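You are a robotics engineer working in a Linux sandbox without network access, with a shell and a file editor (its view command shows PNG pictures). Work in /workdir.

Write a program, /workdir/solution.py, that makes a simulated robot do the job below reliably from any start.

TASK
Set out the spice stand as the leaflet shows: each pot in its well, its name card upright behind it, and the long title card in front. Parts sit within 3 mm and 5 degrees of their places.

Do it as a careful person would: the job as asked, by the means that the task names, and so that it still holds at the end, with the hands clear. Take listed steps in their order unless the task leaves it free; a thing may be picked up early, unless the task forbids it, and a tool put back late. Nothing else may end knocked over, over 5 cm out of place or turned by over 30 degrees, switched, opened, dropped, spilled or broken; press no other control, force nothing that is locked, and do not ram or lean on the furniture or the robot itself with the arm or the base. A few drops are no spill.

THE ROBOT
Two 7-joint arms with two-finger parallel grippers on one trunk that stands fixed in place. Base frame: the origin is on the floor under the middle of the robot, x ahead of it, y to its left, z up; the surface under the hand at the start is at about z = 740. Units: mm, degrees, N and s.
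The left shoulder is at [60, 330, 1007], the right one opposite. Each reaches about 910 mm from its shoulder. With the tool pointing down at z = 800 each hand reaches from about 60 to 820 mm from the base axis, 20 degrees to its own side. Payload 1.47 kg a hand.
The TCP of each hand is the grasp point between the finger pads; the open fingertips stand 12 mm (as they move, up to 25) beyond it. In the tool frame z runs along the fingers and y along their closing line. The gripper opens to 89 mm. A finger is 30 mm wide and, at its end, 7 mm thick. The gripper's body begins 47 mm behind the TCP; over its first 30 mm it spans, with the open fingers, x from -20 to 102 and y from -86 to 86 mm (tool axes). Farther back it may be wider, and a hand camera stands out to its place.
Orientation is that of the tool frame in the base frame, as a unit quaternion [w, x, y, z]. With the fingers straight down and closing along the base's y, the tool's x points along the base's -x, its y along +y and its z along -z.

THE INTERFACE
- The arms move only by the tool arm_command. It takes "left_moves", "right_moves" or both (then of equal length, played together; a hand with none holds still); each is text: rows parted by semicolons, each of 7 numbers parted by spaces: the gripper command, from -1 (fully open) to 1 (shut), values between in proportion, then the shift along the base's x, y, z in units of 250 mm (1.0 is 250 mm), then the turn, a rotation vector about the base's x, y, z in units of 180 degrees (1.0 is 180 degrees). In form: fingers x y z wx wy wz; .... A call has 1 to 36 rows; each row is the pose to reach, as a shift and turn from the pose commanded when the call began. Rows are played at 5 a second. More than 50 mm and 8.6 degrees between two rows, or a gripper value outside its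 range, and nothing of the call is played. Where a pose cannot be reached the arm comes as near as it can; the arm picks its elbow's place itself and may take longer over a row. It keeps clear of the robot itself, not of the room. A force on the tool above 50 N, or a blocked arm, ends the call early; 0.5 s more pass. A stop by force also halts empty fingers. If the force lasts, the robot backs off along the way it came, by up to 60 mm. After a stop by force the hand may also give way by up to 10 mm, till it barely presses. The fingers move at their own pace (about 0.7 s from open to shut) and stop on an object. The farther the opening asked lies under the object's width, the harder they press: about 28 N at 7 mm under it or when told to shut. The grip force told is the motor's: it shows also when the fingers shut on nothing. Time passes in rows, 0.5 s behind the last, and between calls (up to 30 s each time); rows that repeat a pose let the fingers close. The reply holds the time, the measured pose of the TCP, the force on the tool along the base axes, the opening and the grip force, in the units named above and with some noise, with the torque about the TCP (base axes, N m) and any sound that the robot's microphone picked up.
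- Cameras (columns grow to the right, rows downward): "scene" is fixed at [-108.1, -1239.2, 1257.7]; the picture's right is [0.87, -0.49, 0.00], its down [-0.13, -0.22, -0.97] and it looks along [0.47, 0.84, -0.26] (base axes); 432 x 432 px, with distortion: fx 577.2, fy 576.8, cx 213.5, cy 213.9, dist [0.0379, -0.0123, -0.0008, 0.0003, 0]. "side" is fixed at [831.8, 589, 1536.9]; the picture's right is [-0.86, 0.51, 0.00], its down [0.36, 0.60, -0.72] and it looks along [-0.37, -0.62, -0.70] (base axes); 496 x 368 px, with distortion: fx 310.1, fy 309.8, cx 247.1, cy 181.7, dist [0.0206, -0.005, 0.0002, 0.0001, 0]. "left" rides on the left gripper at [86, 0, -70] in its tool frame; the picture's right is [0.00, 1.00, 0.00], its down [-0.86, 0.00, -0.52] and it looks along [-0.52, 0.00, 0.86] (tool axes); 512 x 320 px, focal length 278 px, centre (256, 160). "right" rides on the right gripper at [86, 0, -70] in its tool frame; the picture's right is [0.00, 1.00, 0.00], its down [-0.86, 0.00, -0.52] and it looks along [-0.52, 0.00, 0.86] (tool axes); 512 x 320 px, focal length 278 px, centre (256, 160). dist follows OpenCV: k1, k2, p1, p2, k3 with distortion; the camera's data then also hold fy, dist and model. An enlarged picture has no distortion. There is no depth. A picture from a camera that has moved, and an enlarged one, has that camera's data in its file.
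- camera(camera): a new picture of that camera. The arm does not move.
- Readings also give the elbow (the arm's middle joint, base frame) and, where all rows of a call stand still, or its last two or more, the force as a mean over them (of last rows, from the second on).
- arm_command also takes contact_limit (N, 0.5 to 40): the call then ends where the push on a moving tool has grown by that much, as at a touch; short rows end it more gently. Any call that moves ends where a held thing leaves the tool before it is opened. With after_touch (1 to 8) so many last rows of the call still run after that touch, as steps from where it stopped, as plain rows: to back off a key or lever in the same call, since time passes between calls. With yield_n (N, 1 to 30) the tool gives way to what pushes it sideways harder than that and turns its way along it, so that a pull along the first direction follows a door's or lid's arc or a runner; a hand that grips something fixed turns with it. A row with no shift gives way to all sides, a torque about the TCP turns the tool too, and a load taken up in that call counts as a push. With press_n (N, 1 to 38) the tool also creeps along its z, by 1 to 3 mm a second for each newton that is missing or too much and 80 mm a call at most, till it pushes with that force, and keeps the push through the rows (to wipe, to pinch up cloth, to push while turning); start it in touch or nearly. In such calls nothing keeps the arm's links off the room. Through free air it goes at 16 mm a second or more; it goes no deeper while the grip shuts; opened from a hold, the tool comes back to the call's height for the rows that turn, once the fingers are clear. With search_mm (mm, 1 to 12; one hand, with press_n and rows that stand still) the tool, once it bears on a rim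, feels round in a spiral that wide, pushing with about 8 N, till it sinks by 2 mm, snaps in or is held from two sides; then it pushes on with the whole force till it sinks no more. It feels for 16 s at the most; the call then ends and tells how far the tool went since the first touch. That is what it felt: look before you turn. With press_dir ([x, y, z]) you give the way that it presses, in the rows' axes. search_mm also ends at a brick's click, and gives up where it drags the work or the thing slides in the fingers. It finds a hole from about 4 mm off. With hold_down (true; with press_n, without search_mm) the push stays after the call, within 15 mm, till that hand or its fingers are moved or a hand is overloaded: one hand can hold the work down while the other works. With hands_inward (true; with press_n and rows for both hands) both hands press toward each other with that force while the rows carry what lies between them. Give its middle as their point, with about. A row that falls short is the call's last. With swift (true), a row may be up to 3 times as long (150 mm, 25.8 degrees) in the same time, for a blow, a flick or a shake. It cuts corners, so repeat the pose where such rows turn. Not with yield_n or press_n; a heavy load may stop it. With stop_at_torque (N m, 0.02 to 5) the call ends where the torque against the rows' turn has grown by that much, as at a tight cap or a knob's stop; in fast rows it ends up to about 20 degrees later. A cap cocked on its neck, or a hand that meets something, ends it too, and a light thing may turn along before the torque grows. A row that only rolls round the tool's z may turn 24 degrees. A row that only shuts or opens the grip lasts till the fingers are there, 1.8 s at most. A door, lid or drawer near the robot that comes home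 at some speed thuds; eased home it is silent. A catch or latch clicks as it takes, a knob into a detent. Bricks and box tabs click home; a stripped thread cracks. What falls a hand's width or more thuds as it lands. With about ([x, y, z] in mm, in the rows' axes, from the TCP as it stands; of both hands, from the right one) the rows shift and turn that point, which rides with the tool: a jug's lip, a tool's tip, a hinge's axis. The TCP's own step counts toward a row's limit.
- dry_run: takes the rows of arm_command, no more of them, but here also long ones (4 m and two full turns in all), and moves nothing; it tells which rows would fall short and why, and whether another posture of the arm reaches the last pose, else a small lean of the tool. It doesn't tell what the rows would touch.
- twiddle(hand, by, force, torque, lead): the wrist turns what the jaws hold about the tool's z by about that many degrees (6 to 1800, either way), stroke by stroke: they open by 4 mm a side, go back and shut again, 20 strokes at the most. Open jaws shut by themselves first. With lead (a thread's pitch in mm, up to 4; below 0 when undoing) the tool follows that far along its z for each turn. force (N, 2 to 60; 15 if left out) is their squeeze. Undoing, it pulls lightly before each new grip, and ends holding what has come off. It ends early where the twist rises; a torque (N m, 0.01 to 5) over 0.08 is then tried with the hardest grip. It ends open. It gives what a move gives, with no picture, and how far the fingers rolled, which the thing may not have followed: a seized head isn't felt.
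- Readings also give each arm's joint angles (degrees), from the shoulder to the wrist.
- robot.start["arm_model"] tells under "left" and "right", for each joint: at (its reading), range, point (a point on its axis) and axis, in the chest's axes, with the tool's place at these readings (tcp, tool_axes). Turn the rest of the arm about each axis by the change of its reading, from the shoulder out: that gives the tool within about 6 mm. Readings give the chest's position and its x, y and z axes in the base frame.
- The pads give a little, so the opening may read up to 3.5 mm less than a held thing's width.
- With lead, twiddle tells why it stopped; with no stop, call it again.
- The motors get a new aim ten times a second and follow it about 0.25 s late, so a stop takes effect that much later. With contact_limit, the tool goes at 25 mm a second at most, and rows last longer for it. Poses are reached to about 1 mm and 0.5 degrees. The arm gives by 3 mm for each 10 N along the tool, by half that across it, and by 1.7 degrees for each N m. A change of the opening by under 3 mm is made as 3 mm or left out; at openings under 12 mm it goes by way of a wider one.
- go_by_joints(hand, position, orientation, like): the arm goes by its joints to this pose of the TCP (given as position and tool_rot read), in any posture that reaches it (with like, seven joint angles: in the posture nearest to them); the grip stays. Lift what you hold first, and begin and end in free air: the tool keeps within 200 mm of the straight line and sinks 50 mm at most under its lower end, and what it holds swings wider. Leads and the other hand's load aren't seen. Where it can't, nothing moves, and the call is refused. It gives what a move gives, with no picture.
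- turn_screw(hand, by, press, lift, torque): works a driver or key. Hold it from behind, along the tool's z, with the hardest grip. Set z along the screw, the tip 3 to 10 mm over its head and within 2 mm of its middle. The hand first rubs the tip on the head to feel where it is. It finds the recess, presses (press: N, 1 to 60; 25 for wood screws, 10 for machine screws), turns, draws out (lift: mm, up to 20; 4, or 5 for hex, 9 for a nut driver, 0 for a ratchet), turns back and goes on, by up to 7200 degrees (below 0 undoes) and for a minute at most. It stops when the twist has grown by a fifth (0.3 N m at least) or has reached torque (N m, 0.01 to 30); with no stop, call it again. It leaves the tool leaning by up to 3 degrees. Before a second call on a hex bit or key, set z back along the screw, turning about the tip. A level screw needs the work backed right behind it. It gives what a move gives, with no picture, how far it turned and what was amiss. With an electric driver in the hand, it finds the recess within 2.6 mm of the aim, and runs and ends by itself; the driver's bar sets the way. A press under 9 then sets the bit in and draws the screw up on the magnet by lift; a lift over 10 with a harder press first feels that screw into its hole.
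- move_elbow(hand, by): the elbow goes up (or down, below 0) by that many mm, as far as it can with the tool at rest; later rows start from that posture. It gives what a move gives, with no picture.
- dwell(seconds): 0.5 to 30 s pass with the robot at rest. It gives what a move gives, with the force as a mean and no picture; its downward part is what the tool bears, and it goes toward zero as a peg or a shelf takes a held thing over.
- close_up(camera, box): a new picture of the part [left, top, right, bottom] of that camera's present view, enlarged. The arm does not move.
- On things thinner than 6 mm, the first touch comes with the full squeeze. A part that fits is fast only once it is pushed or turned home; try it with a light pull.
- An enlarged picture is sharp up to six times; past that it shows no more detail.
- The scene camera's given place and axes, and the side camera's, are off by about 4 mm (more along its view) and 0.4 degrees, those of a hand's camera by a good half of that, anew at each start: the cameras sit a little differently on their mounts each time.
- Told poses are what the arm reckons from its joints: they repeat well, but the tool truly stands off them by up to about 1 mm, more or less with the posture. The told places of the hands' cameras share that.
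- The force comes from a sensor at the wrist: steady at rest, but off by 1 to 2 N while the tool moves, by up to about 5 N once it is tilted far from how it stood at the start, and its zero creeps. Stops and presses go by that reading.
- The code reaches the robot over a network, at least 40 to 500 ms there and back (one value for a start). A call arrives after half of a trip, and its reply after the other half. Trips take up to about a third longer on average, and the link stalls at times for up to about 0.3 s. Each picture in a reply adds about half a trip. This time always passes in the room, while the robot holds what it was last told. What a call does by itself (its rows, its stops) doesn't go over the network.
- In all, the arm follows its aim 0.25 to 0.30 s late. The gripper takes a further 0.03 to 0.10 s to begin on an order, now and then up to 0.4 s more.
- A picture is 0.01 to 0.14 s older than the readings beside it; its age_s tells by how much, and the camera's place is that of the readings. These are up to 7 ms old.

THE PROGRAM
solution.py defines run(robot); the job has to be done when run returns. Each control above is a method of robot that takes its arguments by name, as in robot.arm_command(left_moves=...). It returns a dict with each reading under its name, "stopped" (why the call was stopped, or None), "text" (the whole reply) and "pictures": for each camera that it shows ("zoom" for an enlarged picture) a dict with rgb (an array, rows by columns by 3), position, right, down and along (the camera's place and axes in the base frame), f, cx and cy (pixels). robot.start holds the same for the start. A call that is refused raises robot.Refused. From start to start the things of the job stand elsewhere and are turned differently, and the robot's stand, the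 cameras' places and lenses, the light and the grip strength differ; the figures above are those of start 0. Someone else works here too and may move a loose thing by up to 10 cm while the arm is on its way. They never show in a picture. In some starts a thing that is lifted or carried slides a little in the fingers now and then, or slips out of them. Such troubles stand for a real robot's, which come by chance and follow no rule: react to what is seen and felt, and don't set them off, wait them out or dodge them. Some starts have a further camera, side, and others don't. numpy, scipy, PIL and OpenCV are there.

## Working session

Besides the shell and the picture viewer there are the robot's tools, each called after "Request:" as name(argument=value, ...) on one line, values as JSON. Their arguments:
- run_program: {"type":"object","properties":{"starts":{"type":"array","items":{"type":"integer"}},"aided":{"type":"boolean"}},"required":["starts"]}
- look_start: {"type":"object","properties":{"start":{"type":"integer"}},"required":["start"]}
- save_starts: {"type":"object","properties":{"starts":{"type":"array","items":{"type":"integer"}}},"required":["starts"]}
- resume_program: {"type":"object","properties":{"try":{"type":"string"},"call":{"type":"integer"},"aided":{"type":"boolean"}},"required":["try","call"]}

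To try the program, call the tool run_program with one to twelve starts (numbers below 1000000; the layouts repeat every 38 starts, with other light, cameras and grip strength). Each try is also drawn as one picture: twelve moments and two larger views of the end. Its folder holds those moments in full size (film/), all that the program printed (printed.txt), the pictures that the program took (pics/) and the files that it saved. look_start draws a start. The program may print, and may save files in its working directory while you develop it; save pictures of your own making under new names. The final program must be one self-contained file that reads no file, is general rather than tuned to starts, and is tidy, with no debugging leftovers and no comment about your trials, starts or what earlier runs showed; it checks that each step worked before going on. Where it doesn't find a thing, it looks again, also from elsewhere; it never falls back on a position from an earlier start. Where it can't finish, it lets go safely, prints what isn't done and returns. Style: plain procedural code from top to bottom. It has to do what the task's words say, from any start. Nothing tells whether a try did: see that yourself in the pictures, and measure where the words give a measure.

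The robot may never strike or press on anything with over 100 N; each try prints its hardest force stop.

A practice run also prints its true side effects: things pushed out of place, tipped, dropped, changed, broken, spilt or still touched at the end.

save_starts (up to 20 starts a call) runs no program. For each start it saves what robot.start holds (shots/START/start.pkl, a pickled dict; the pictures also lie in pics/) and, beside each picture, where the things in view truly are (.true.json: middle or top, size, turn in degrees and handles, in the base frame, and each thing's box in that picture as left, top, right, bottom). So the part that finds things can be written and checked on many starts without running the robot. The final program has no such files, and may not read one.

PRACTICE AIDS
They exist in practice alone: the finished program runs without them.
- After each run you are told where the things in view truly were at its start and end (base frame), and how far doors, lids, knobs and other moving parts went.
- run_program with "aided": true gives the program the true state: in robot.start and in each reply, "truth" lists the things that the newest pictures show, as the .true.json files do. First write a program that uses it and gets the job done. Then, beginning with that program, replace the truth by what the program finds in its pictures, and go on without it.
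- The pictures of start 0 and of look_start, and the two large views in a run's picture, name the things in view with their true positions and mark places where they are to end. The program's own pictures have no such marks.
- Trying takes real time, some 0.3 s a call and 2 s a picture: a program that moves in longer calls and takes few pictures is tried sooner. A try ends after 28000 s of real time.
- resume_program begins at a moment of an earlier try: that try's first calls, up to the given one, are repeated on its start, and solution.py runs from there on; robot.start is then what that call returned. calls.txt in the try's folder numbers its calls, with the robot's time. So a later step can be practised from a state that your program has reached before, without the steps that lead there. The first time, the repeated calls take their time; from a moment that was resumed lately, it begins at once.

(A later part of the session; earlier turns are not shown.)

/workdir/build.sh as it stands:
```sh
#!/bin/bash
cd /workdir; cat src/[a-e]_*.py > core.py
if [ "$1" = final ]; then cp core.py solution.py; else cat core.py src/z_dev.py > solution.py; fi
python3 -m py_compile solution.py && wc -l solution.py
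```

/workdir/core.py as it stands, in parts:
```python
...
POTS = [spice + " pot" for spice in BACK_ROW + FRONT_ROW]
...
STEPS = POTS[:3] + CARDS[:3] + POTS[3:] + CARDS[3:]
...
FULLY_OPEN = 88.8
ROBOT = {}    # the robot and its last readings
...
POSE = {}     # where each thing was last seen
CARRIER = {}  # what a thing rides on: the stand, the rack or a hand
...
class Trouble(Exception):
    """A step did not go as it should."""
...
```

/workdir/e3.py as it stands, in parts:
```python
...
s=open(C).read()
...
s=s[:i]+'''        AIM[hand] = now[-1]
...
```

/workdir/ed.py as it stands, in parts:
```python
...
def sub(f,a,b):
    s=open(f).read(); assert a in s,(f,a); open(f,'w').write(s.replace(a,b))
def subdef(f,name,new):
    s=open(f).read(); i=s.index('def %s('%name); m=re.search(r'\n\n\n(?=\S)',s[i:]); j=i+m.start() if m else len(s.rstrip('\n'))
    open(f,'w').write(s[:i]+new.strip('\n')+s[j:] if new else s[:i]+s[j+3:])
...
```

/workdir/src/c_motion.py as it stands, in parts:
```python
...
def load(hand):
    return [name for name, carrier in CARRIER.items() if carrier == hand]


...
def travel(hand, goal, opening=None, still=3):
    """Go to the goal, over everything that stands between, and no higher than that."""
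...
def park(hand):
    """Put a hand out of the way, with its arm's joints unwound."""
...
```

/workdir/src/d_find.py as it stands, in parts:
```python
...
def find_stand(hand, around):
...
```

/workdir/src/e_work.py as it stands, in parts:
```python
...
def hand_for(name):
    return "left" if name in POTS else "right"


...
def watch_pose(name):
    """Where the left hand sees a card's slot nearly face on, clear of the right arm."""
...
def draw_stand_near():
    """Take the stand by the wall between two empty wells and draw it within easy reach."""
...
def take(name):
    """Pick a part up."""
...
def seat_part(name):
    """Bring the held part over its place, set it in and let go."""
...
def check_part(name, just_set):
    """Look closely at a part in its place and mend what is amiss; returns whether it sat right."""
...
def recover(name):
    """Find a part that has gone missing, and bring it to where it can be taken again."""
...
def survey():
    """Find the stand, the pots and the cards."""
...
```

```bash
cd /workdir && sed -n 1,290p src/e_work.py
```

```text
# ----------------------------------------------------------------- planning

HOVER = DEPTH + 18  # how far above its seat a part is measured
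LEEWAY = 38  # how far from its place the stand may be left
HAND_SKIN = {opening: skin(hand_boxes(opening)) for opening in (14, 60)}


def hand_for(name):
    return "left" if name in POTS else "right"


def approach_opening(name):
    return 60 if name in POTS else 14


def grips(name):
    """The hand's possible poses in a part's frame, each with a cost."""
    if name in POTS:
        return [(at(z=POT_HEIGHT - 8, ry=-tilt) @ DOWN @ at(z=-12), abs(tilt - 5) / 4) for tilt in (0, 5, 10, 15)]
    length, height = CARD_SIZE[name]
    choices = []
    for x, flip, tilt in itertools.product((0, -37, 37) if length > 100 else (0,), (0, 180), range(-40, 41, 5)):
        overlap = 0.5 - 15 * np.sin(np.radians(abs(tilt))) if length > 100 else 13
        grip = at(x, 0, height - overlap, rz=flip) @ at(ry=tilt) @ DOWN @ at(z=-12)
        choices.append((grip, (tilt / 12) ** 2 * (5 if length > 100 else 1) + abs(x) / 10))
    return choices


def pose_cost(name, pose, lift, obstacles=None):
    """A cost for the hand's pose at a part: for strain on the arm and, with obstacles, for lack of room."""
    hand = hand_for(name)
    total = strain(hand, pose) + strain(hand, raised(pose, lift))
    total += abs(roll(hand, pose) - (70 if hand == "left" else 270)) / 40
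    if obstacles and total < 300:
        gap = clearance(placed(pose, HAND_SKIN[approach_opening(name)]), obstacles)
        total += max(0, 6 - gap) ** 2 / 2 + 30 * max(0, 0.5 - gap)
    return total


def plan_seat(name, stand, grip, obstacles=None):
    """The cheapest way to seat a part held by this grip: the cost, and its seat in the stand's frame."""
    seats = [SEAT[name] @ at(rz=turn) for turn in (range(0, 360, 10) if name in POTS else [0])]
    options = [(pose_cost(name, stand @ seat @ grip, HOVER, obstacles), seat) for seat in seats]
    return min(options, key=lambda option: option[0])


def plan_take(name, stand, obstacles=None):
    """The cheapest way to take a part so that it can be seated.

    Returns the cost, how the part turns as it is gripped, and the hand's pose in its frame then.
    """
    if name in POTS:
        turns = [(at(rz=turn), 0) for turn in range(0, 360, 10)]
    else:
        turns = [(at(rx=lean), 6 * lean ** 2) for lean in (0, -1, 1, -2, 2)]
    options = []
    for grip, price in grips(name):
        price += plan_seat(name, stand, grip, obstacles)[0]
        options += [(price + extra + pose_cost(name, POSE[name] @ turn @ grip, DEPTH, obstacles), turn, grip)
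                    for turn, extra in turns]
    return min(options, key=lambda option: option[0])


def near_face():
    """The stand's side that faces the robot: a pose on it, with x pointing at the stand's weight."""
    faces = [POSE["stand"] @ at(y=15, rz=turn) @ at(x=-depth) for turn, depth in ((0, 111), (90, 111), (180, 111), (270, 81))]
    return max(faces, key=lambda face: face[0, 0])


def plan_pull():
    """How far to draw the stand toward the robot so that all its places are in easy reach."""
    stand, inward = POSE["stand"], -near_face()[:3, 0]
    outline, obstacles = placed(stand, skin(BOXES["stand"])), things("stand")
    waiting, options = [name for name in STEPS if name in POSE and CARRIER.get(name) != "stand"], []
    for distance in (0, 20, LEEWAY + 2, 60, 75, 90, 105, 120):
        shifts = [distance * at(rz=turn)[:3, :3] @ inward for turn in (0, -6, 6, -12, 12)]
        gaps = [min(clearance(outline + k * shift, obstacles) for k in (0.25, 0.5, 0.75, 1)) for shift in shifts]
        shift, gap = max(zip(shifts, gaps), key=lambda option: min(option[1], 6))
        cost = sum(plan_take(name, at(*shift) @ stand)[0] for name in waiting)
        options.append((cost + (distance > 0) * (15 + distance / 3 + 10 * max(0, 3 - gap))
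                        + 30 * (distance > LEEWAY + 2), shift))
    return min(options, key=lambda option: option[0])[1]


def watch_pose(name):
    """Where the left hand sees a card's slot nearly face on, clear of the right arm."""
    seat = POSE["stand"] @ SEAT[name]
    target = placed(seat, (0, 0, HOVER))
    arm = np.linspace(SHOULDER["right"][:2], target[:2], 40)
    options = []
    for side, turn in itertools.product((90, -90), range(-45, 46, 5)):
        bearing = heading(seat[:, 0]) + side + turn
        if not -115 < (bearing + 180) % 360 - 180 < 0:
            continue
        pose = viewpoint("left", target, bearing, 56, 310)
        room = norm(arm - placed(pose, (0, 0, -247))[:2], axis=1).min()
        options.append((strain("left", pose) + abs(turn) / 2 + max(0, 200 - room) / 2, pose))
    return min(options, key=lambda option: option[0])[1]


# ----------------------------------------------------------------- the work

def lower(hand, goal, step=3, limit=4):
    """Go down by feel; returns how far above the goal the hand came to rest."""
    move(hand, goal, step=step, still=2, limit=limit)
    return tool(hand)[2, 3] - goal[2, 3]


def rise(hand, by):
    move(hand, eased(hand, raised(AIM[hand], by)), step=15, still=3)


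def stand_view(hand):
    """A new view of the stand, in which it has been measured again."""
    view = take_view(hand)
    if not follow(view, "stand"):
        raise Trouble("the stand is not where it was")
    return view


def draw_stand_near():
    """Take the stand by the wall between two empty wells and draw it within easy reach."""
    filled = [SEAT[name][:2, 3] for name in load("stand") if name in POTS]
    walls = [(x, y, z) for _, y, z in WELLS[::3] for x in (-37, 37) if all(norm(well - (x, y)) > 40 for well in filled)]
    hands = [hand for hand in SHOULDER if not load(hand)]
    shift, options = plan_pull(), []
    if not walls or not shift.any():
        return
    for hand, (x, y, z), flip, tilt in itertools.product(hands, walls, (90, 270), (0, 6, 12)):
        grip = at(x, y, z - 9 + tilt / 4, rz=flip) @ at(ry=-tilt) @ DOWN @ at(z=-fingertip(42))
        pose = POSE["stand"] @ grip
        gap = clearance(placed(pose, skin(hand_boxes(42)[-3:])), things())
        cost = strain(hand, pose) + strain(hand, at(*shift) @ pose)
        options.append((cost + tilt / 2 + z / 5 + max(0, 10 - gap) ** 2, hand, grip))
    _, hand, grip = min(options, key=lambda option: option[0])
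    park(other(hand))
    travel(hand, eased(hand, raised(POSE["stand"] @ grip, 60)), 44)
    stand_view(hand)
    goal = at(*shift) @ POSE["stand"]
    if lower(hand, POSE["stand"] @ grip) < 3:
        set_fingers(hand, 20)
        if width(hand) > 24:
            before = tool(hand)
            move(hand, goal @ grip, step=5, still=3, limit=25)
            note("stand", at(*(tool(hand) - before)[:2, 3]) @ POSE["stand"])
        set_fingers(hand, 44)
    rise(hand, 60)
    stand_view(hand)
    if norm((POSE["stand"] - goal)[:2, 3]) > 15:
        raise Trouble("the stand did not come along")


def push_stand_back():
    """Ease the stand back toward where it was drawn from, with two fingertips on its near face."""
    way, face = (ROBOT["home"] - POSE["stand"])[:3, 3], near_face()
    if norm(way) < LEEWAY + 6 or way @ face[:3, 0] < norm(way) / 2:
        return
    shift = at(*way * (1 - (LEEWAY - 8) / norm(way)))
    pose = face @ at(z=12, ry=-16) @ DOWN @ at(15, 0, -fingertip(75))
    hand = min(SHOULDER, key=lambda hand: strain(hand, pose) + strain(hand, shift @ pose))
    grip, away = inv(POSE["stand"]) @ pose, at(*-18 * face[:3, 0])
    park(other(hand))
    travel(hand, raised(away @ pose, 110), 75)
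    stand_view(hand)
    before = POSE["stand"]
    move(hand, raised(away @ before @ grip, 50), step=20, still=0)
    if lower(hand, away @ before @ grip, 5) < 3:
        move(hand, at(*-8 * face[:3, 0]) @ before @ grip, step=3, still=0, limit=25)
        move(hand, shift @ before @ grip, step=1, still=3, limit=25)
        note("stand", at(*(tool(hand) - before @ grip)[:2, 3]) @ before)
    move(hand, away @ AIM[hand], step=3, still=0)
    rise(hand, 110)
    stand_view(hand)
    if norm((ROBOT["home"] - POSE["stand"])[:3, 3]) > LEEWAY + 6:
        raise Trouble("the stand did not slide back")


def look_again(name):
    """Find a part anew, with all that stands about it."""
    if CARRIER.get(name) == "stand":
        raise Trouble("the stand is not where it was")
    if CARRIER.get(name) == "rack":
        find_cards(POSE["rack"][:2, 3])
    elif name in find_pots(POSE[name][:2, 3]):
        lose(name)
        raise Trouble("the %s was not found" % name)


def still_there(view, name):
    """Look at a part from above before taking it; returns whether all is where it was."""
    before = dict(POSE)
    if name in CARRIER:
        seen = follow(view, CARRIER[name])
    else:
        found = spot_pots(view, POSE[name], [pot for pot in POTS if pot not in CARRIER], 120)
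        POSE.update(found)
        seen = name in found
    if not seen:
        look_again(name)
    return seen and all(norm((POSE[thing] - pose)[:3, 3]) < 6 for thing, pose in before.items())


def grasp(name, pose):
    """Go down to a part, grip it and lift it a little; returns whether the hand has it."""
    hand = hand_for(name)
    move(hand, eased(hand, pose @ at(z=-35) if name in POTS else raised(pose, 40)), step=15, still=0)
    if lower(hand, pose, 5, 6) > 3:
        return False
    set_fingers(hand, 30 if name in POTS else 0)
    if not holds(hand, name):
        set_fingers(hand, approach_opening(name))
        return False
    POSE[name], CARRIER[name], ROBOT["taken at"] = tool(hand) @ inv(pose) @ POSE[name], hand, tool(hand)
    move(hand, raised(AIM[hand], DEPTH + 2), step=6)
    return True


def let_go(name):
    set_fingers(CARRIER.pop(name), approach_opening(name) - 1)


def take(name):
    """Pick a part up."""
    hand = hand_for(name)
    for _ in range(5):
        _, turn, grip = plan_take(name, POSE["stand"], things(name))
        travel(hand, eased(hand, raised(POSE[name] @ turn @ grip, 70)), approach_opening(name))
        if still_there(take_view(hand), name):
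            POSE[name] = POSE[name] @ turn
            if grasp(name, POSE[name] @ grip):
                return
            POSE[name] = POSE[name] @ inv(turn)
            rise(hand, 70)
            look_again(name)
    raise Trouble("the %s could not be taken" % name)


def watch(name):
    """A close view of a card and the stand, from the left hand, tied to the stand's known pose."""
    view = take_view("left", placed(POSE["stand"] @ SEAT[name], (0, 0, HOVER)), 250)
    guesses = [POSE["stand"]] + sweep(view, POSE["stand"], EDGES["stand"], 8, [0])
    pose, quality = best_fit(view, "stand", guesses, (3, 3, 1.5, 0.15, 0.15, 0.4))
    if quality < SURE:
        raise Trouble("the stand is not where it was")
    view["pose"] = POSE["stand"] @ inv(pose) @ view["pose"]
    return view


def measure_held(name):
    """Measure the stand, and how the part lies in the fingers."""
    hand = hand_for(name)
    view = stand_view(hand)
    if name in POTS:
        guess = POSE[name] @ at(rz=heading((inv(POSE[name]) @ tool(hand))[:, 1]) - 90)
        spreads = (5, 0.7, 5, 0.5, 6, 0)
        pose, quality = fit(view, name, guess, spreads, 4)
        if quality < 0.8:
            slid = [guess @ at(x, 0, z + 30, ry=turn) @ at(z=-30)
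                    for x in (-7, 0, 7) for z in (-12, -6, 0, 6, 12) for turn in (-14, 0, 14)]
            pose, quality = best_fit(view, name, [pose] + slid, spreads)
        pose = pose @ inv(guess) @ POSE[name]
    else:
        view = watch(name)
        face = POSE[name] @ at(z=CARD_SIZE[name][1] / 2, rx=90)
        edges = placed_edges(inv(face) @ POSE[name], EDGES[name])
        slid = sweep(view, face, edges, 25, np.arange(-30, 31, 1.5), 2, 1)
        pose, quality = best_fit(view, name, [POSE[name]] + [pose @ inv(face) @ POSE[name] for pose in slid],
                                 (5, 0.05, 5, 0.02, 5, 0.02))
    if quality < 0.45:
        raise Trouble("the %s is not seen in the fingers" % name)
    POSE[name] = pose


def seating(name, seat, lift):
    """The hand's pose that brings the part it holds this far above its seat."""
    return raised(POSE["stand"] @ seat, lift) @ inv(POSE[name]) @ tool(hand_for(name))


def steady_card(hand, pose):
    """Stand a card on its edge: the fingers close in without gripping it, and open again."""
    move(hand, pose, opening=4.2, still=7)
    set_fingers(hand, 13)


def seat_part(name):
    """Bring the held part over its place, set it in and let go."""
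    hand = hand_for(name)
    _, seat = plan_seat(name, POSE["stand"], inv(POSE[name]) @ tool(hand), things(name))
```

```bash
cd /workdir && sed -n 290,540p src/e_work.py; cat src/z_dev.py; cat ed.py
```

```text
    _, seat = plan_seat(name, POSE["stand"], inv(POSE[name]) @ tool(hand), things(name))
    travel(hand, eased(hand, seating(name, seat, HOVER)))
    for _ in range(6):
        expected = seating(name, seat, 0)
        measure_held(name)
        change = parts(inv(expected) @ seating(name, seat, 0))
        if norm(change[:3]) > 6 or norm(change[3:]) > 4:
            travel(hand, eased(hand, seating(name, seat, HOVER)))
            continue
        move(hand, seating(name, seat, DEPTH + 6), step=8)
        goal = seating(name, seat, 0.3)
        short = lower(hand, goal, 2.5)
        if 3 < short < DEPTH - 4:
            short = lower(hand, goal, 1.5, 7)
        if short < 5:
            resting = tool(hand)
            let_go(name)
            POSE[name], CARRIER[name] = POSE["stand"] @ seat, "stand"
            if name in CARDS:
                steady_card(hand, resting)
            move(hand, raised(AIM[hand], 28), step=10, still=0)
            rise(hand, 40)
            return
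        move(hand, eased(hand, raised(AIM[hand], HOVER - short)), step=8, still=3)
    raise Trouble("the %s does not go into its place" % name)


def how_it_sits(view, name):
    """What a view from above shows of a part in its place: "right", "leaning" or "unseen"."""
    seat = POSE["stand"] @ SEAT[name]
    if name in POTS:
        pose, quality = fit(view, name, seat, (2, 2, 1, 1, 1, 0), 3)
    else:
        guesses = [seat @ at(rx=lean) for lean in (0, -5, 5)]
        pose, quality = best_fit(view, name, guesses, (1.2, 0.5, 0.7, 1.5, 0.7, 0.2))
    off = parts(inv(seat) @ pose)
    if quality < 0.5 or norm(off[:3]) > 3:
        return "unseen"
    POSE[name] = pose
    return "leaning" if name in CARDS and abs(off[3]) > 2.2 else "right"


def straighten(name):
    """Reach over the top of a card that leans in its slot, and stand it up."""
    seat, (length, height) = POSE["stand"] @ SEAT[name], CARD_SIZE[name]
    overlap, opening = (13, 14) if name == "title card" else (7, 20)
    foot = seat @ at(y=0.8 * np.sign(parts(inv(seat) @ POSE[name])[3]))
    points, options = skin(hand_boxes(opening)), []
    for hand, x, flip, tilt in itertools.product(SHOULDER, (-37, 37) if length > 100 else (0,), (0, 180), range(-50, 51, 10)):
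        pose = foot @ at(x, 0, height - overlap + 15 * np.sin(np.radians(abs(tilt))), rz=flip) @ at(ry=tilt)
        pose = pose @ DOWN @ at(z=-fingertip(opening))
        gap = clearance(placed(pose, points), things(name))
        cost = strain(hand, pose) + strain(hand, raised(pose, 20))
        options.append((cost + (tilt / 12) ** 2 + max(0, 3 - gap) ** 2 + 8 * (hand == "left"), hand, pose))
    _, hand, pose = min(options, key=lambda option: option[0])
    park(other(hand))
    travel(hand, eased(hand, raised(pose, 40)), opening)
    pose = inv(POSE["stand"]) @ pose
    stand_view(hand)
    pose = POSE["stand"] @ pose
    move(hand, raised(pose, overlap + 4), step=10, still=0)
    if lower(hand, pose, 3, 3) < 3:
        steady_card(hand, pose)
    move(hand, raised(AIM[hand], 18), step=10, still=0)
    rise(hand, 35)


def look_at(target, distance, turn=0):
    """A slanting view of a point of the stand, across its slots."""
    stand, options = POSE["stand"], []
    for hand, side in itertools.product(SHOULDER, (90, -90)):
        pose = viewpoint(hand, placed(stand, target), heading(stand[:, 0]) + side + turn, 27, distance)
        cost = strain(hand, pose) + norm((pose - tool(hand))[:3, 3]) / 40
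        options.append((cost + 100 * bool(load(hand)), hand, pose))
    _, hand, pose = min(options, key=lambda option: option[0])
    park(other(hand))
    travel(hand, pose, FULLY_OPEN)
    return stand_view(hand)


def check_part(name, just_set):
    """Look closely at a part in its place and mend what is amiss; returns whether it sat right."""
    state = how_it_sits(stand_view(hand_for(name)), name) if just_set else "unseen"
    for turn in (20, -35):
        if state == "unseen":
            state = how_it_sits(look_at(placed(SEAT[name], (0, 0, 35)), 220, turn), name)
    if state == "leaning":
        straighten(name)
    if state == "unseen":
        lose(name)
    return state == "right"


def plan_righting(name):
    """The left hand's poses to take a fallen pot, and to put it on the free table as near upright as can be."""
    obstacles, options = things(name), []
    spots = [at(x, POSE["stand"][1, 3] + y, TABLE) for x in range(400, 700, 30) for y in range(0, 421, 30)]
    spot = max(spots, key=lambda spot: min(70, clearance(spot[:3, 3], obstacles))
               - abs(norm(spot[:2, 3] - SHOULDER["left"][:2]) - 550) / 3 - norm((spot - POSE[name])[:2, 3]) / 30)
    by_wall = [at(ry=angle) @ DOWN @ at(z=-15) for angle in range(0, 360, 15)]
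    by_ends = [at(ry=90) @ DOWN @ at(z=-15, rz=flip) for flip in (90, -90)]
    leans = [(price, at(z=np.abs(at(ry=lean)[2, :3]) @ (POT_RADIUS, 0, POT_HEIGHT / 2), ry=lean))
             for angle, price in ((0, 0), (15, 4), (30, 10), (90, 70), (120, 85)) for lean in {angle, -angle}]

    def cheapest(choices):
        costs = []
        for price, pose in choices:
            cost = price + strain("left", pose) + strain("left", raised(pose, 40)) + 20 * (1 + pose[2, 2])
            cost += max(0, slack("left", pose) - 230) / 4
            fair = pose[2, 2] < -0.49 and cost < 300
            gap = clearance(placed(pose, HAND_SKIN[60]), obstacles + [TABLE_TOP]) if fair else -20
            costs.append(cost + max(0, 5 - gap) ** 2 + 40 * max(0, 1 - gap))
        return min(costs), choices[np.argmin(costs)][1]

    for grip in by_wall + by_ends:
        cost, taking = cheapest([(0, POSE[name] @ MIDDLE @ at(rz=spin) @ grip) for spin in range(0, 360, 15)])
        extra, putting = cheapest([(price, spot @ at(rz=turn) @ lean @ grip)
                                   for price, lean in leans for turn in range(0, 360, 30)])
        options.append((cost + extra, taking, putting))
    cost, taking, putting = min(options, key=lambda option: option[0])
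    if cost > 700:
        raise Trouble("the %s lies out of reach" % name)
    return taking, putting


def right_pot(name):
    """Pick a fallen pot up and put it down on the table, upright or nearer to it."""
    taking, putting = plan_righting(name)
    travel("left", eased("left", taking @ at(z=-50)), approach_opening(name))
    if grasp(name, taking):
        travel("left", raised(putting, 15))
        lower("left", raised(putting, -6))
        let_go(name)
    move("left", eased("left", AIM["left"] @ at(z=-45)), step=10, still=0)
    rise("left", 50)
    lose(name)


def recover(name):
    """Find a part that has gone missing, and bring it to where it can be taken again."""
    if name in CARDS:
        raise Trouble("the %s has fallen" % name)
    for _ in range(6):
        pose = POSE[name] = find_fallen(name)
        upright = pose[2, 2] > 0.99
        if upright and norm((pose - POSE["stand"] @ SEAT[name])[:3, 3]) < 5:
            CARRIER[name] = "stand"
            return
        if upright and abs(pose[2, 3] - floor_under(pose)) < 5:
            POSE[name] = at(*pose[:2, 3], floor_under(pose))
            return
        right_pot(name)
    raise Trouble("the %s could not be stood up" % name)


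def set_part(name):
    """Get a part into its place, from wherever it is, and see that it sits right."""
    for _ in range(5):
        if name not in POSE:
            park("right")
            recover(name)
        to_set = CARRIER.get(name) != "stand"
        if to_set:
            if name in POTS:
                park("right")
            else:
                travel("left", watch_pose(name), FULLY_OPEN)
            if name not in load(hand_for(name)):
                take(name)
            seat_part(name)
        if check_part(name, to_set):
            return
    raise Trouble("the %s does not sit right" % name)


def inspect():
    """Look the whole stand over; returns the parts that are not seen to sit right."""
    view = look_at((0, 0, 60), 300)
    return [name for name in STEPS if how_it_sits(view, name) != "right"]


def regroup():
    """After any trouble: lift the hands clear, and find the stand again."""
    for hand in ("right", "left"):
        park(hand)
    find_stand("right" if load("left") else "left", POSE["stand"][:2, 3])
    park("right")


def persist(step, *arguments):
    """Do a step; after trouble, regroup and try again."""
    for _ in range(3):
        try:
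            return step(*arguments)
        except (Trouble, ROBOT["robot"].Refused) as trouble:
            print("trying again:", trouble)
            regroup()
            if step is set_part:
                persist(draw_stand_near)
    return step(*arguments)


def survey():
    """Find the stand, the pots and the cards."""
    for hand in SHOULDER:
        park(hand)
    calibrate("left", (650, 20))
    x, y = POSE["stand"][:2, 3]
    if find_pots((x, y + 245)):
        raise Trouble("the pots were not all found")
    park("left")
    calibrate("right", (x, y))
    find_cards((x, y - 270))


def withdraw(hand):
    """Put back what a hand still holds, and take the hand out of the way."""
    for name in load(hand):
        travel(hand, eased(hand, raised(ROBOT["taken at"], 40)))
        lower(hand, ROBOT["taken at"])
        let_go(name)
    park(hand)


def run(robot):
    ROBOT.update(robot=robot, readings=robot.start)
    for hand in SHOULDER:
        AIM[hand], OPENING[hand], MOUNT[hand] = tool(hand), FULLY_OPEN, at()
    try:
        survey()
        persist(draw_stand_near)
        for name in STEPS:
            persist(set_part, name)
        persist(push_stand_back)
        for name in persist(inspect):
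            persist(set_part, name)
        print("The spice stand is set out.")
    except (Trouble, robot.Refused) as trouble:
        print("Not finished: %s." % trouble)
        print("Not in place:", ", ".join(name for name in STEPS if CARRIER.get(name) != "stand") or "nothing")
    for hand in ("right", "left"):
        try:
            withdraw(hand)
        except (Trouble, robot.Refused) as trouble:
            print("The %s hand is not clear: %s." % (hand, trouble))


# ======== development only
import pickle as _pk, time as _tm, traceback as _tb
np.set_printoptions(precision=2, suppress=True, linewidth=200)
_D = {"n": 0, "truth": {}}
def _wrap(fname, after=None, before=None):
    f = globals()[fname]
    def g(*a, **k):
        if before: before(*a, **k)
        r = f(*a, **k)
        if after: after(r, *a, **k)
        return r
    globals()[fname] = g
def _clock(): return "%6.1f" % ROBOT["readings"].get("clock", 0)
def _mv(r, hand, *goals, **k):
    R = ROBOT["readings"]; e = parts(inv(goals[-1]) @ tool(hand)) if goals else np.zeros(6)
    print(_clock(), "  mv", hand[0], tool(hand)[:3, 3].round(), "e", e[:3].round(1), round(norm(e[3:]), 1), "sl %d roll %d w %.1f" % (slack(hand, tool(hand)), roll(hand, tool(hand)), width(hand)),
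          "F", np.round(R[hand + "_wrist_force"], 0), "j", np.round(R[hand + "_joint angles"][:3]).astype(int), R["stopped"] or "", "SOUND " + R["text"][-200:] if "thud" in R["text"] or "click" in R["text"] else "")
_wrap("move", _mv)
_wrap("park", lambda r, h: print(_clock(), "  park", h, tool(h)[:3, 3].round(), np.round(ROBOT["readings"][h + "_joint angles"]), ROBOT["readings"]["stopped"] or ""))
_make = make_view
def make_view(picture, hand, hands):
    v = _make(picture, hand, hands); _D["n"] += 1; v["n"] = _D["n"]
    d = {k: picture[k] for k in ("position", "right", "down", "along", "f", "cx", "cy")}
    d["png"] = cv2.imencode(".png", np.array(picture["rgb"])[:, :, ::-1])[1]
    _pk.dump(dict(picture=d, hand=hand, hands=hands, POSE=dict(POSE), MOUNT=dict(MOUNT), CARRIER=dict(CARRIER), tools={h: tool(h) for h in SHOULDER}), open("v%03d.pkl" % v["n"], "wb"))
    return v
def _bf(r, view, name, *a, **k):
  if a[1] is not TUMBLED: print(_clock(), "  fit v%d" % view["n"], name, parts(r[0]).round(1), "q %.2f" % r[1])
_wrap("best_fit", _bf)
def _f(r, view, name, guess, *a, **k):
    import sys
    if sys._getframe(2).f_code.co_name in ("still_there", "measure_held", "how_it_sits", "take"):
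        print(_clock(), "  fit v%d" % view["n"], name, "d", parts(inv(guess) @ r[0]).round(1), "q %.2f" % r[1])
_wrap("fit", _f)
_wrap("calibrate", lambda r, h, *a: print(_clock(), "MOUNT", h, parts(MOUNT[h])))
_wrap("plan_pull", lambda r: print(_clock(), "PULL", r))
_wrap("find_pots", lambda r, *a: print(_clock(), "POTS missing", r, {n[:4]: POSE[n][:3, 3].round().tolist() for n in POTS if n in POSE}, "pot board" in POSE))
_wrap("set_part", None, lambda n, *a: print(_clock(), "PART", n))
def _tr(name):
    t = ROBOT["readings"].get("truth", []); t = t["things"] if isinstance(t, dict) else t
    name = {"title card": "long title card"}.get(name, name.replace(" card", " name card"))
    return next(("TRUE tilt %s" % x["tilt"] for x in t if x["name"] == name), "")
_wrap("how_it_sits", lambda r, v, n: print(_clock(), "SITS v%d" % v["n"], n, r, parts(inv(POSE["stand"] @ SEAT[n]) @ POSE[n]).round(1), _tr(n)))
_wrap("inspect", lambda r: print(_clock(), "INSPECT", r))
_wrap("straighten", None, lambda n: print(_clock(), "STRAIGHTEN", n))
_wrap("regroup", None, lambda: print(_clock(), "REGROUP", ROBOT["readings"]["stopped"], "lost", {k: v[:3, 3].round() for k, v in LOST.items()}, ROBOT["readings"]["text"].split("right_elbow")[1].split("chest position")[0][25:].replace("\n", " ")))
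def _tt(name):
    t = ROBOT["readings"].get("truth", []); t = t["things"] if isinstance(t, dict) else t
    return next(("TRUE %s %s" % (x["centre"], x["tilt"]) for x in t if x["name"] == name), "")
def _pt(P): return "%s tilt %d" % ((P @ MIDDLE)[:3, 3].round(), np.degrees(np.arccos(P[2, 2].clip(-1, 1))))
_wrap("fit_tumbled", lambda r, v, n, c: print(_clock(), "TUMBLED v%d" % v["n"], n, _pt(r[0]), "q %.2f" % r[1], has_colour(v, n, r[0]), _tt(n)))
_wrap("plan_righting", lambda r, n: print(_clock(), "RIGHTING", "take", r[0][:3, 3].round(), r[0][:3, 2], "put", r[1][:3, 3].round(), r[1][:3, 2]))
_mh = measure_held
def measure_held(name, *a):
    b = POSE[name]; r = _mh(name, *a); print(_clock(), "HELD", name, parts(inv(b) @ POSE[name])); return r
_wrap("lower", lambda r, *a, **k: print(_clock(), "  lower short %.1f" % r))
def _verdict():
    t = {}
    for c in ("scene", "right", "left"):
        r = ROBOT["robot"].camera(camera=c).get("truth")
        if r is None: return ""
        t.update({x["name"]: x for x in (r["things"] if isinstance(r, dict) else r)})
    t = {**_D["truth"], **t}
    if "spice stand" not in t: return "no stand"
    S = at(*t["spice stand"]["centre"][:2], 740, rz=t["spice stand"]["yaw"]); bad = []; worst = 0
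    for n in STEPS:
        x = t.get({"title card": "long title card"}.get(n, n.replace(" card", " name card")))
        if not x: bad.append(n + "?"); continue
        e = placed(inv(S @ SEAT[n]), x["centre"]) - (0, 0, 19 if n in POTS else CARD_SIZE[n][1] / 2); worst = max(worst, norm(e))
        if norm(e) > 3 or x["tilt"] > 2: bad.append("%s %s tilt %s" % (n, e.round(), x["tilt"]))
    return "VERDICT %s worst %.1f" % (bad or "ok", worst)
_arm = {}
def _keep(r, hand, *a):
    ROBOT["robot"]; t = ROBOT["readings"].get("truth")
    if t is not None: _D["truth"].update({x["name"]: x for x in (t["things"] if isinstance(t, dict) else t)})
_wrap("move", lambda r, hand, *a, **k: _keep(r, hand))
_wrap("park", lambda r, hand: _keep(r, hand))
_run = run
def run(robot):
    import sys, io
    out = sys.stdout; log = open("log.txt", "w"); sys.stdout = log; t = _tm.time()
    try:
        _run(robot)
    except Exception:
        _tb.print_exc(file=log); print("EXC", _tb.format_exc().splitlines()[-1], file=log)
    finally:
        sys.stdout = out; log.close()
    L = open("log.txt").read().splitlines()
    print("real %.0f s" % (_tm.time() - t), [l.split("INSPECT")[1] for l in L if "INSPECT" in l], "straighten", sum("STRAIGHTEN" in l for l in L), [l[:90] for l in L if l.startswith(("trying", "Not", "EXC", "The"))], _verdict())
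import re
def sub(f,a,b):
    s=open(f).read(); assert a in s,(f,a); open(f,'w').write(s.replace(a,b))
def subdef(f,name,new):
    s=open(f).read(); i=s.index('def %s('%name); m=re.search(r'\n\n\n(?=\S)',s[i:]); j=i+m.start() if m else len(s.rstrip('\n'))
    open(f,'w').write(s[:i]+new.strip('\n')+s[j:] if new else s[:i]+s[j+3:])
A,B,C,D,W,Z=['src/'+n+'.py' for n in('a_model','b_vision','c_motion','d_find','e_work','z_dev')]
```

```bash
cd /workdir && cat > p1.py <<'EOF'
from ed import *
subdef(W,'set_part','''
def set_part(name):
    """Get a part into its place from wherever it is; returns whether there was anything to do."""
    for attempt in range(5):
        if name not in POSE:
            park("right")
            recover(name)
        to_set = CARRIER.get(name) != "stand"
        if to_set:
            if name in POTS:
                park("right")
            else:
                travel("left", watch_pose(name), FULLY_OPEN)
            if name not in load(hand_for(name)):
                take(name)
            seat_part(name)
        if check_part(name, to_set):
            return to_set or attempt > 0
    raise Trouble("the %s does not sit right" % name)
''')
subdef(W,'regroup','''
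def regroup():
    """After any trouble: lift the hands clear, and find the stand again."""
    for hand in ("right", "left"):
        park(hand)
    if "stand" in POSE:
        find_stand("right" if load("left") else "left", POSE["stand"][:2, 3])
        park("right")
''')
subdef(W,'persist','''
def persist(step, *arguments):
    """Do a step; after trouble, regroup and try again."""
    for attempt in range(5):
        try:
            if attempt:
                regroup()
                if step is set_part:
                    draw_stand_near()
            return step(*arguments)
        except (Trouble, ROBOT["robot"].Refused) as trouble:
            print("Trouble: %s." % trouble)
    raise Trouble("the trouble does not go away")
''')
sub(W,'''        survey()
        persist(draw_stand_near)
        for name in STEPS:
            persist(set_part, name)
        persist(push_stand_back)
        for name in persist(inspect):
            persist(set_part, name)
        print("The spice stand is set out.")
    except (Trouble, robot.Refused) as trouble:
''','''        persist(survey)
        persist(draw_stand_near)
        for name in STEPS:
            persist(set_part, name)
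        finish()
        print("The spice stand is set out.")
    except Trouble as trouble:
''')
sub(W,'''def withdraw(hand):''','''def finish():
    """Put the stand back and look it over, till there is nothing left to mend."""
    for _ in range(4):
        persist(push_stand_back)
        if not any([persist(set_part, name) for name in persist(inspect)]):
            return
    raise Trouble("the parts do not stay right")


def withdraw(hand):''')
sub(Z,'l.startswith(("trying", "Not", "EXC", "The"))','l.startswith(("Trouble", "Not", "EXC", "The"))')
EOF
python3 p1.py && ./build.sh
```

```text
1435 solution.py
```

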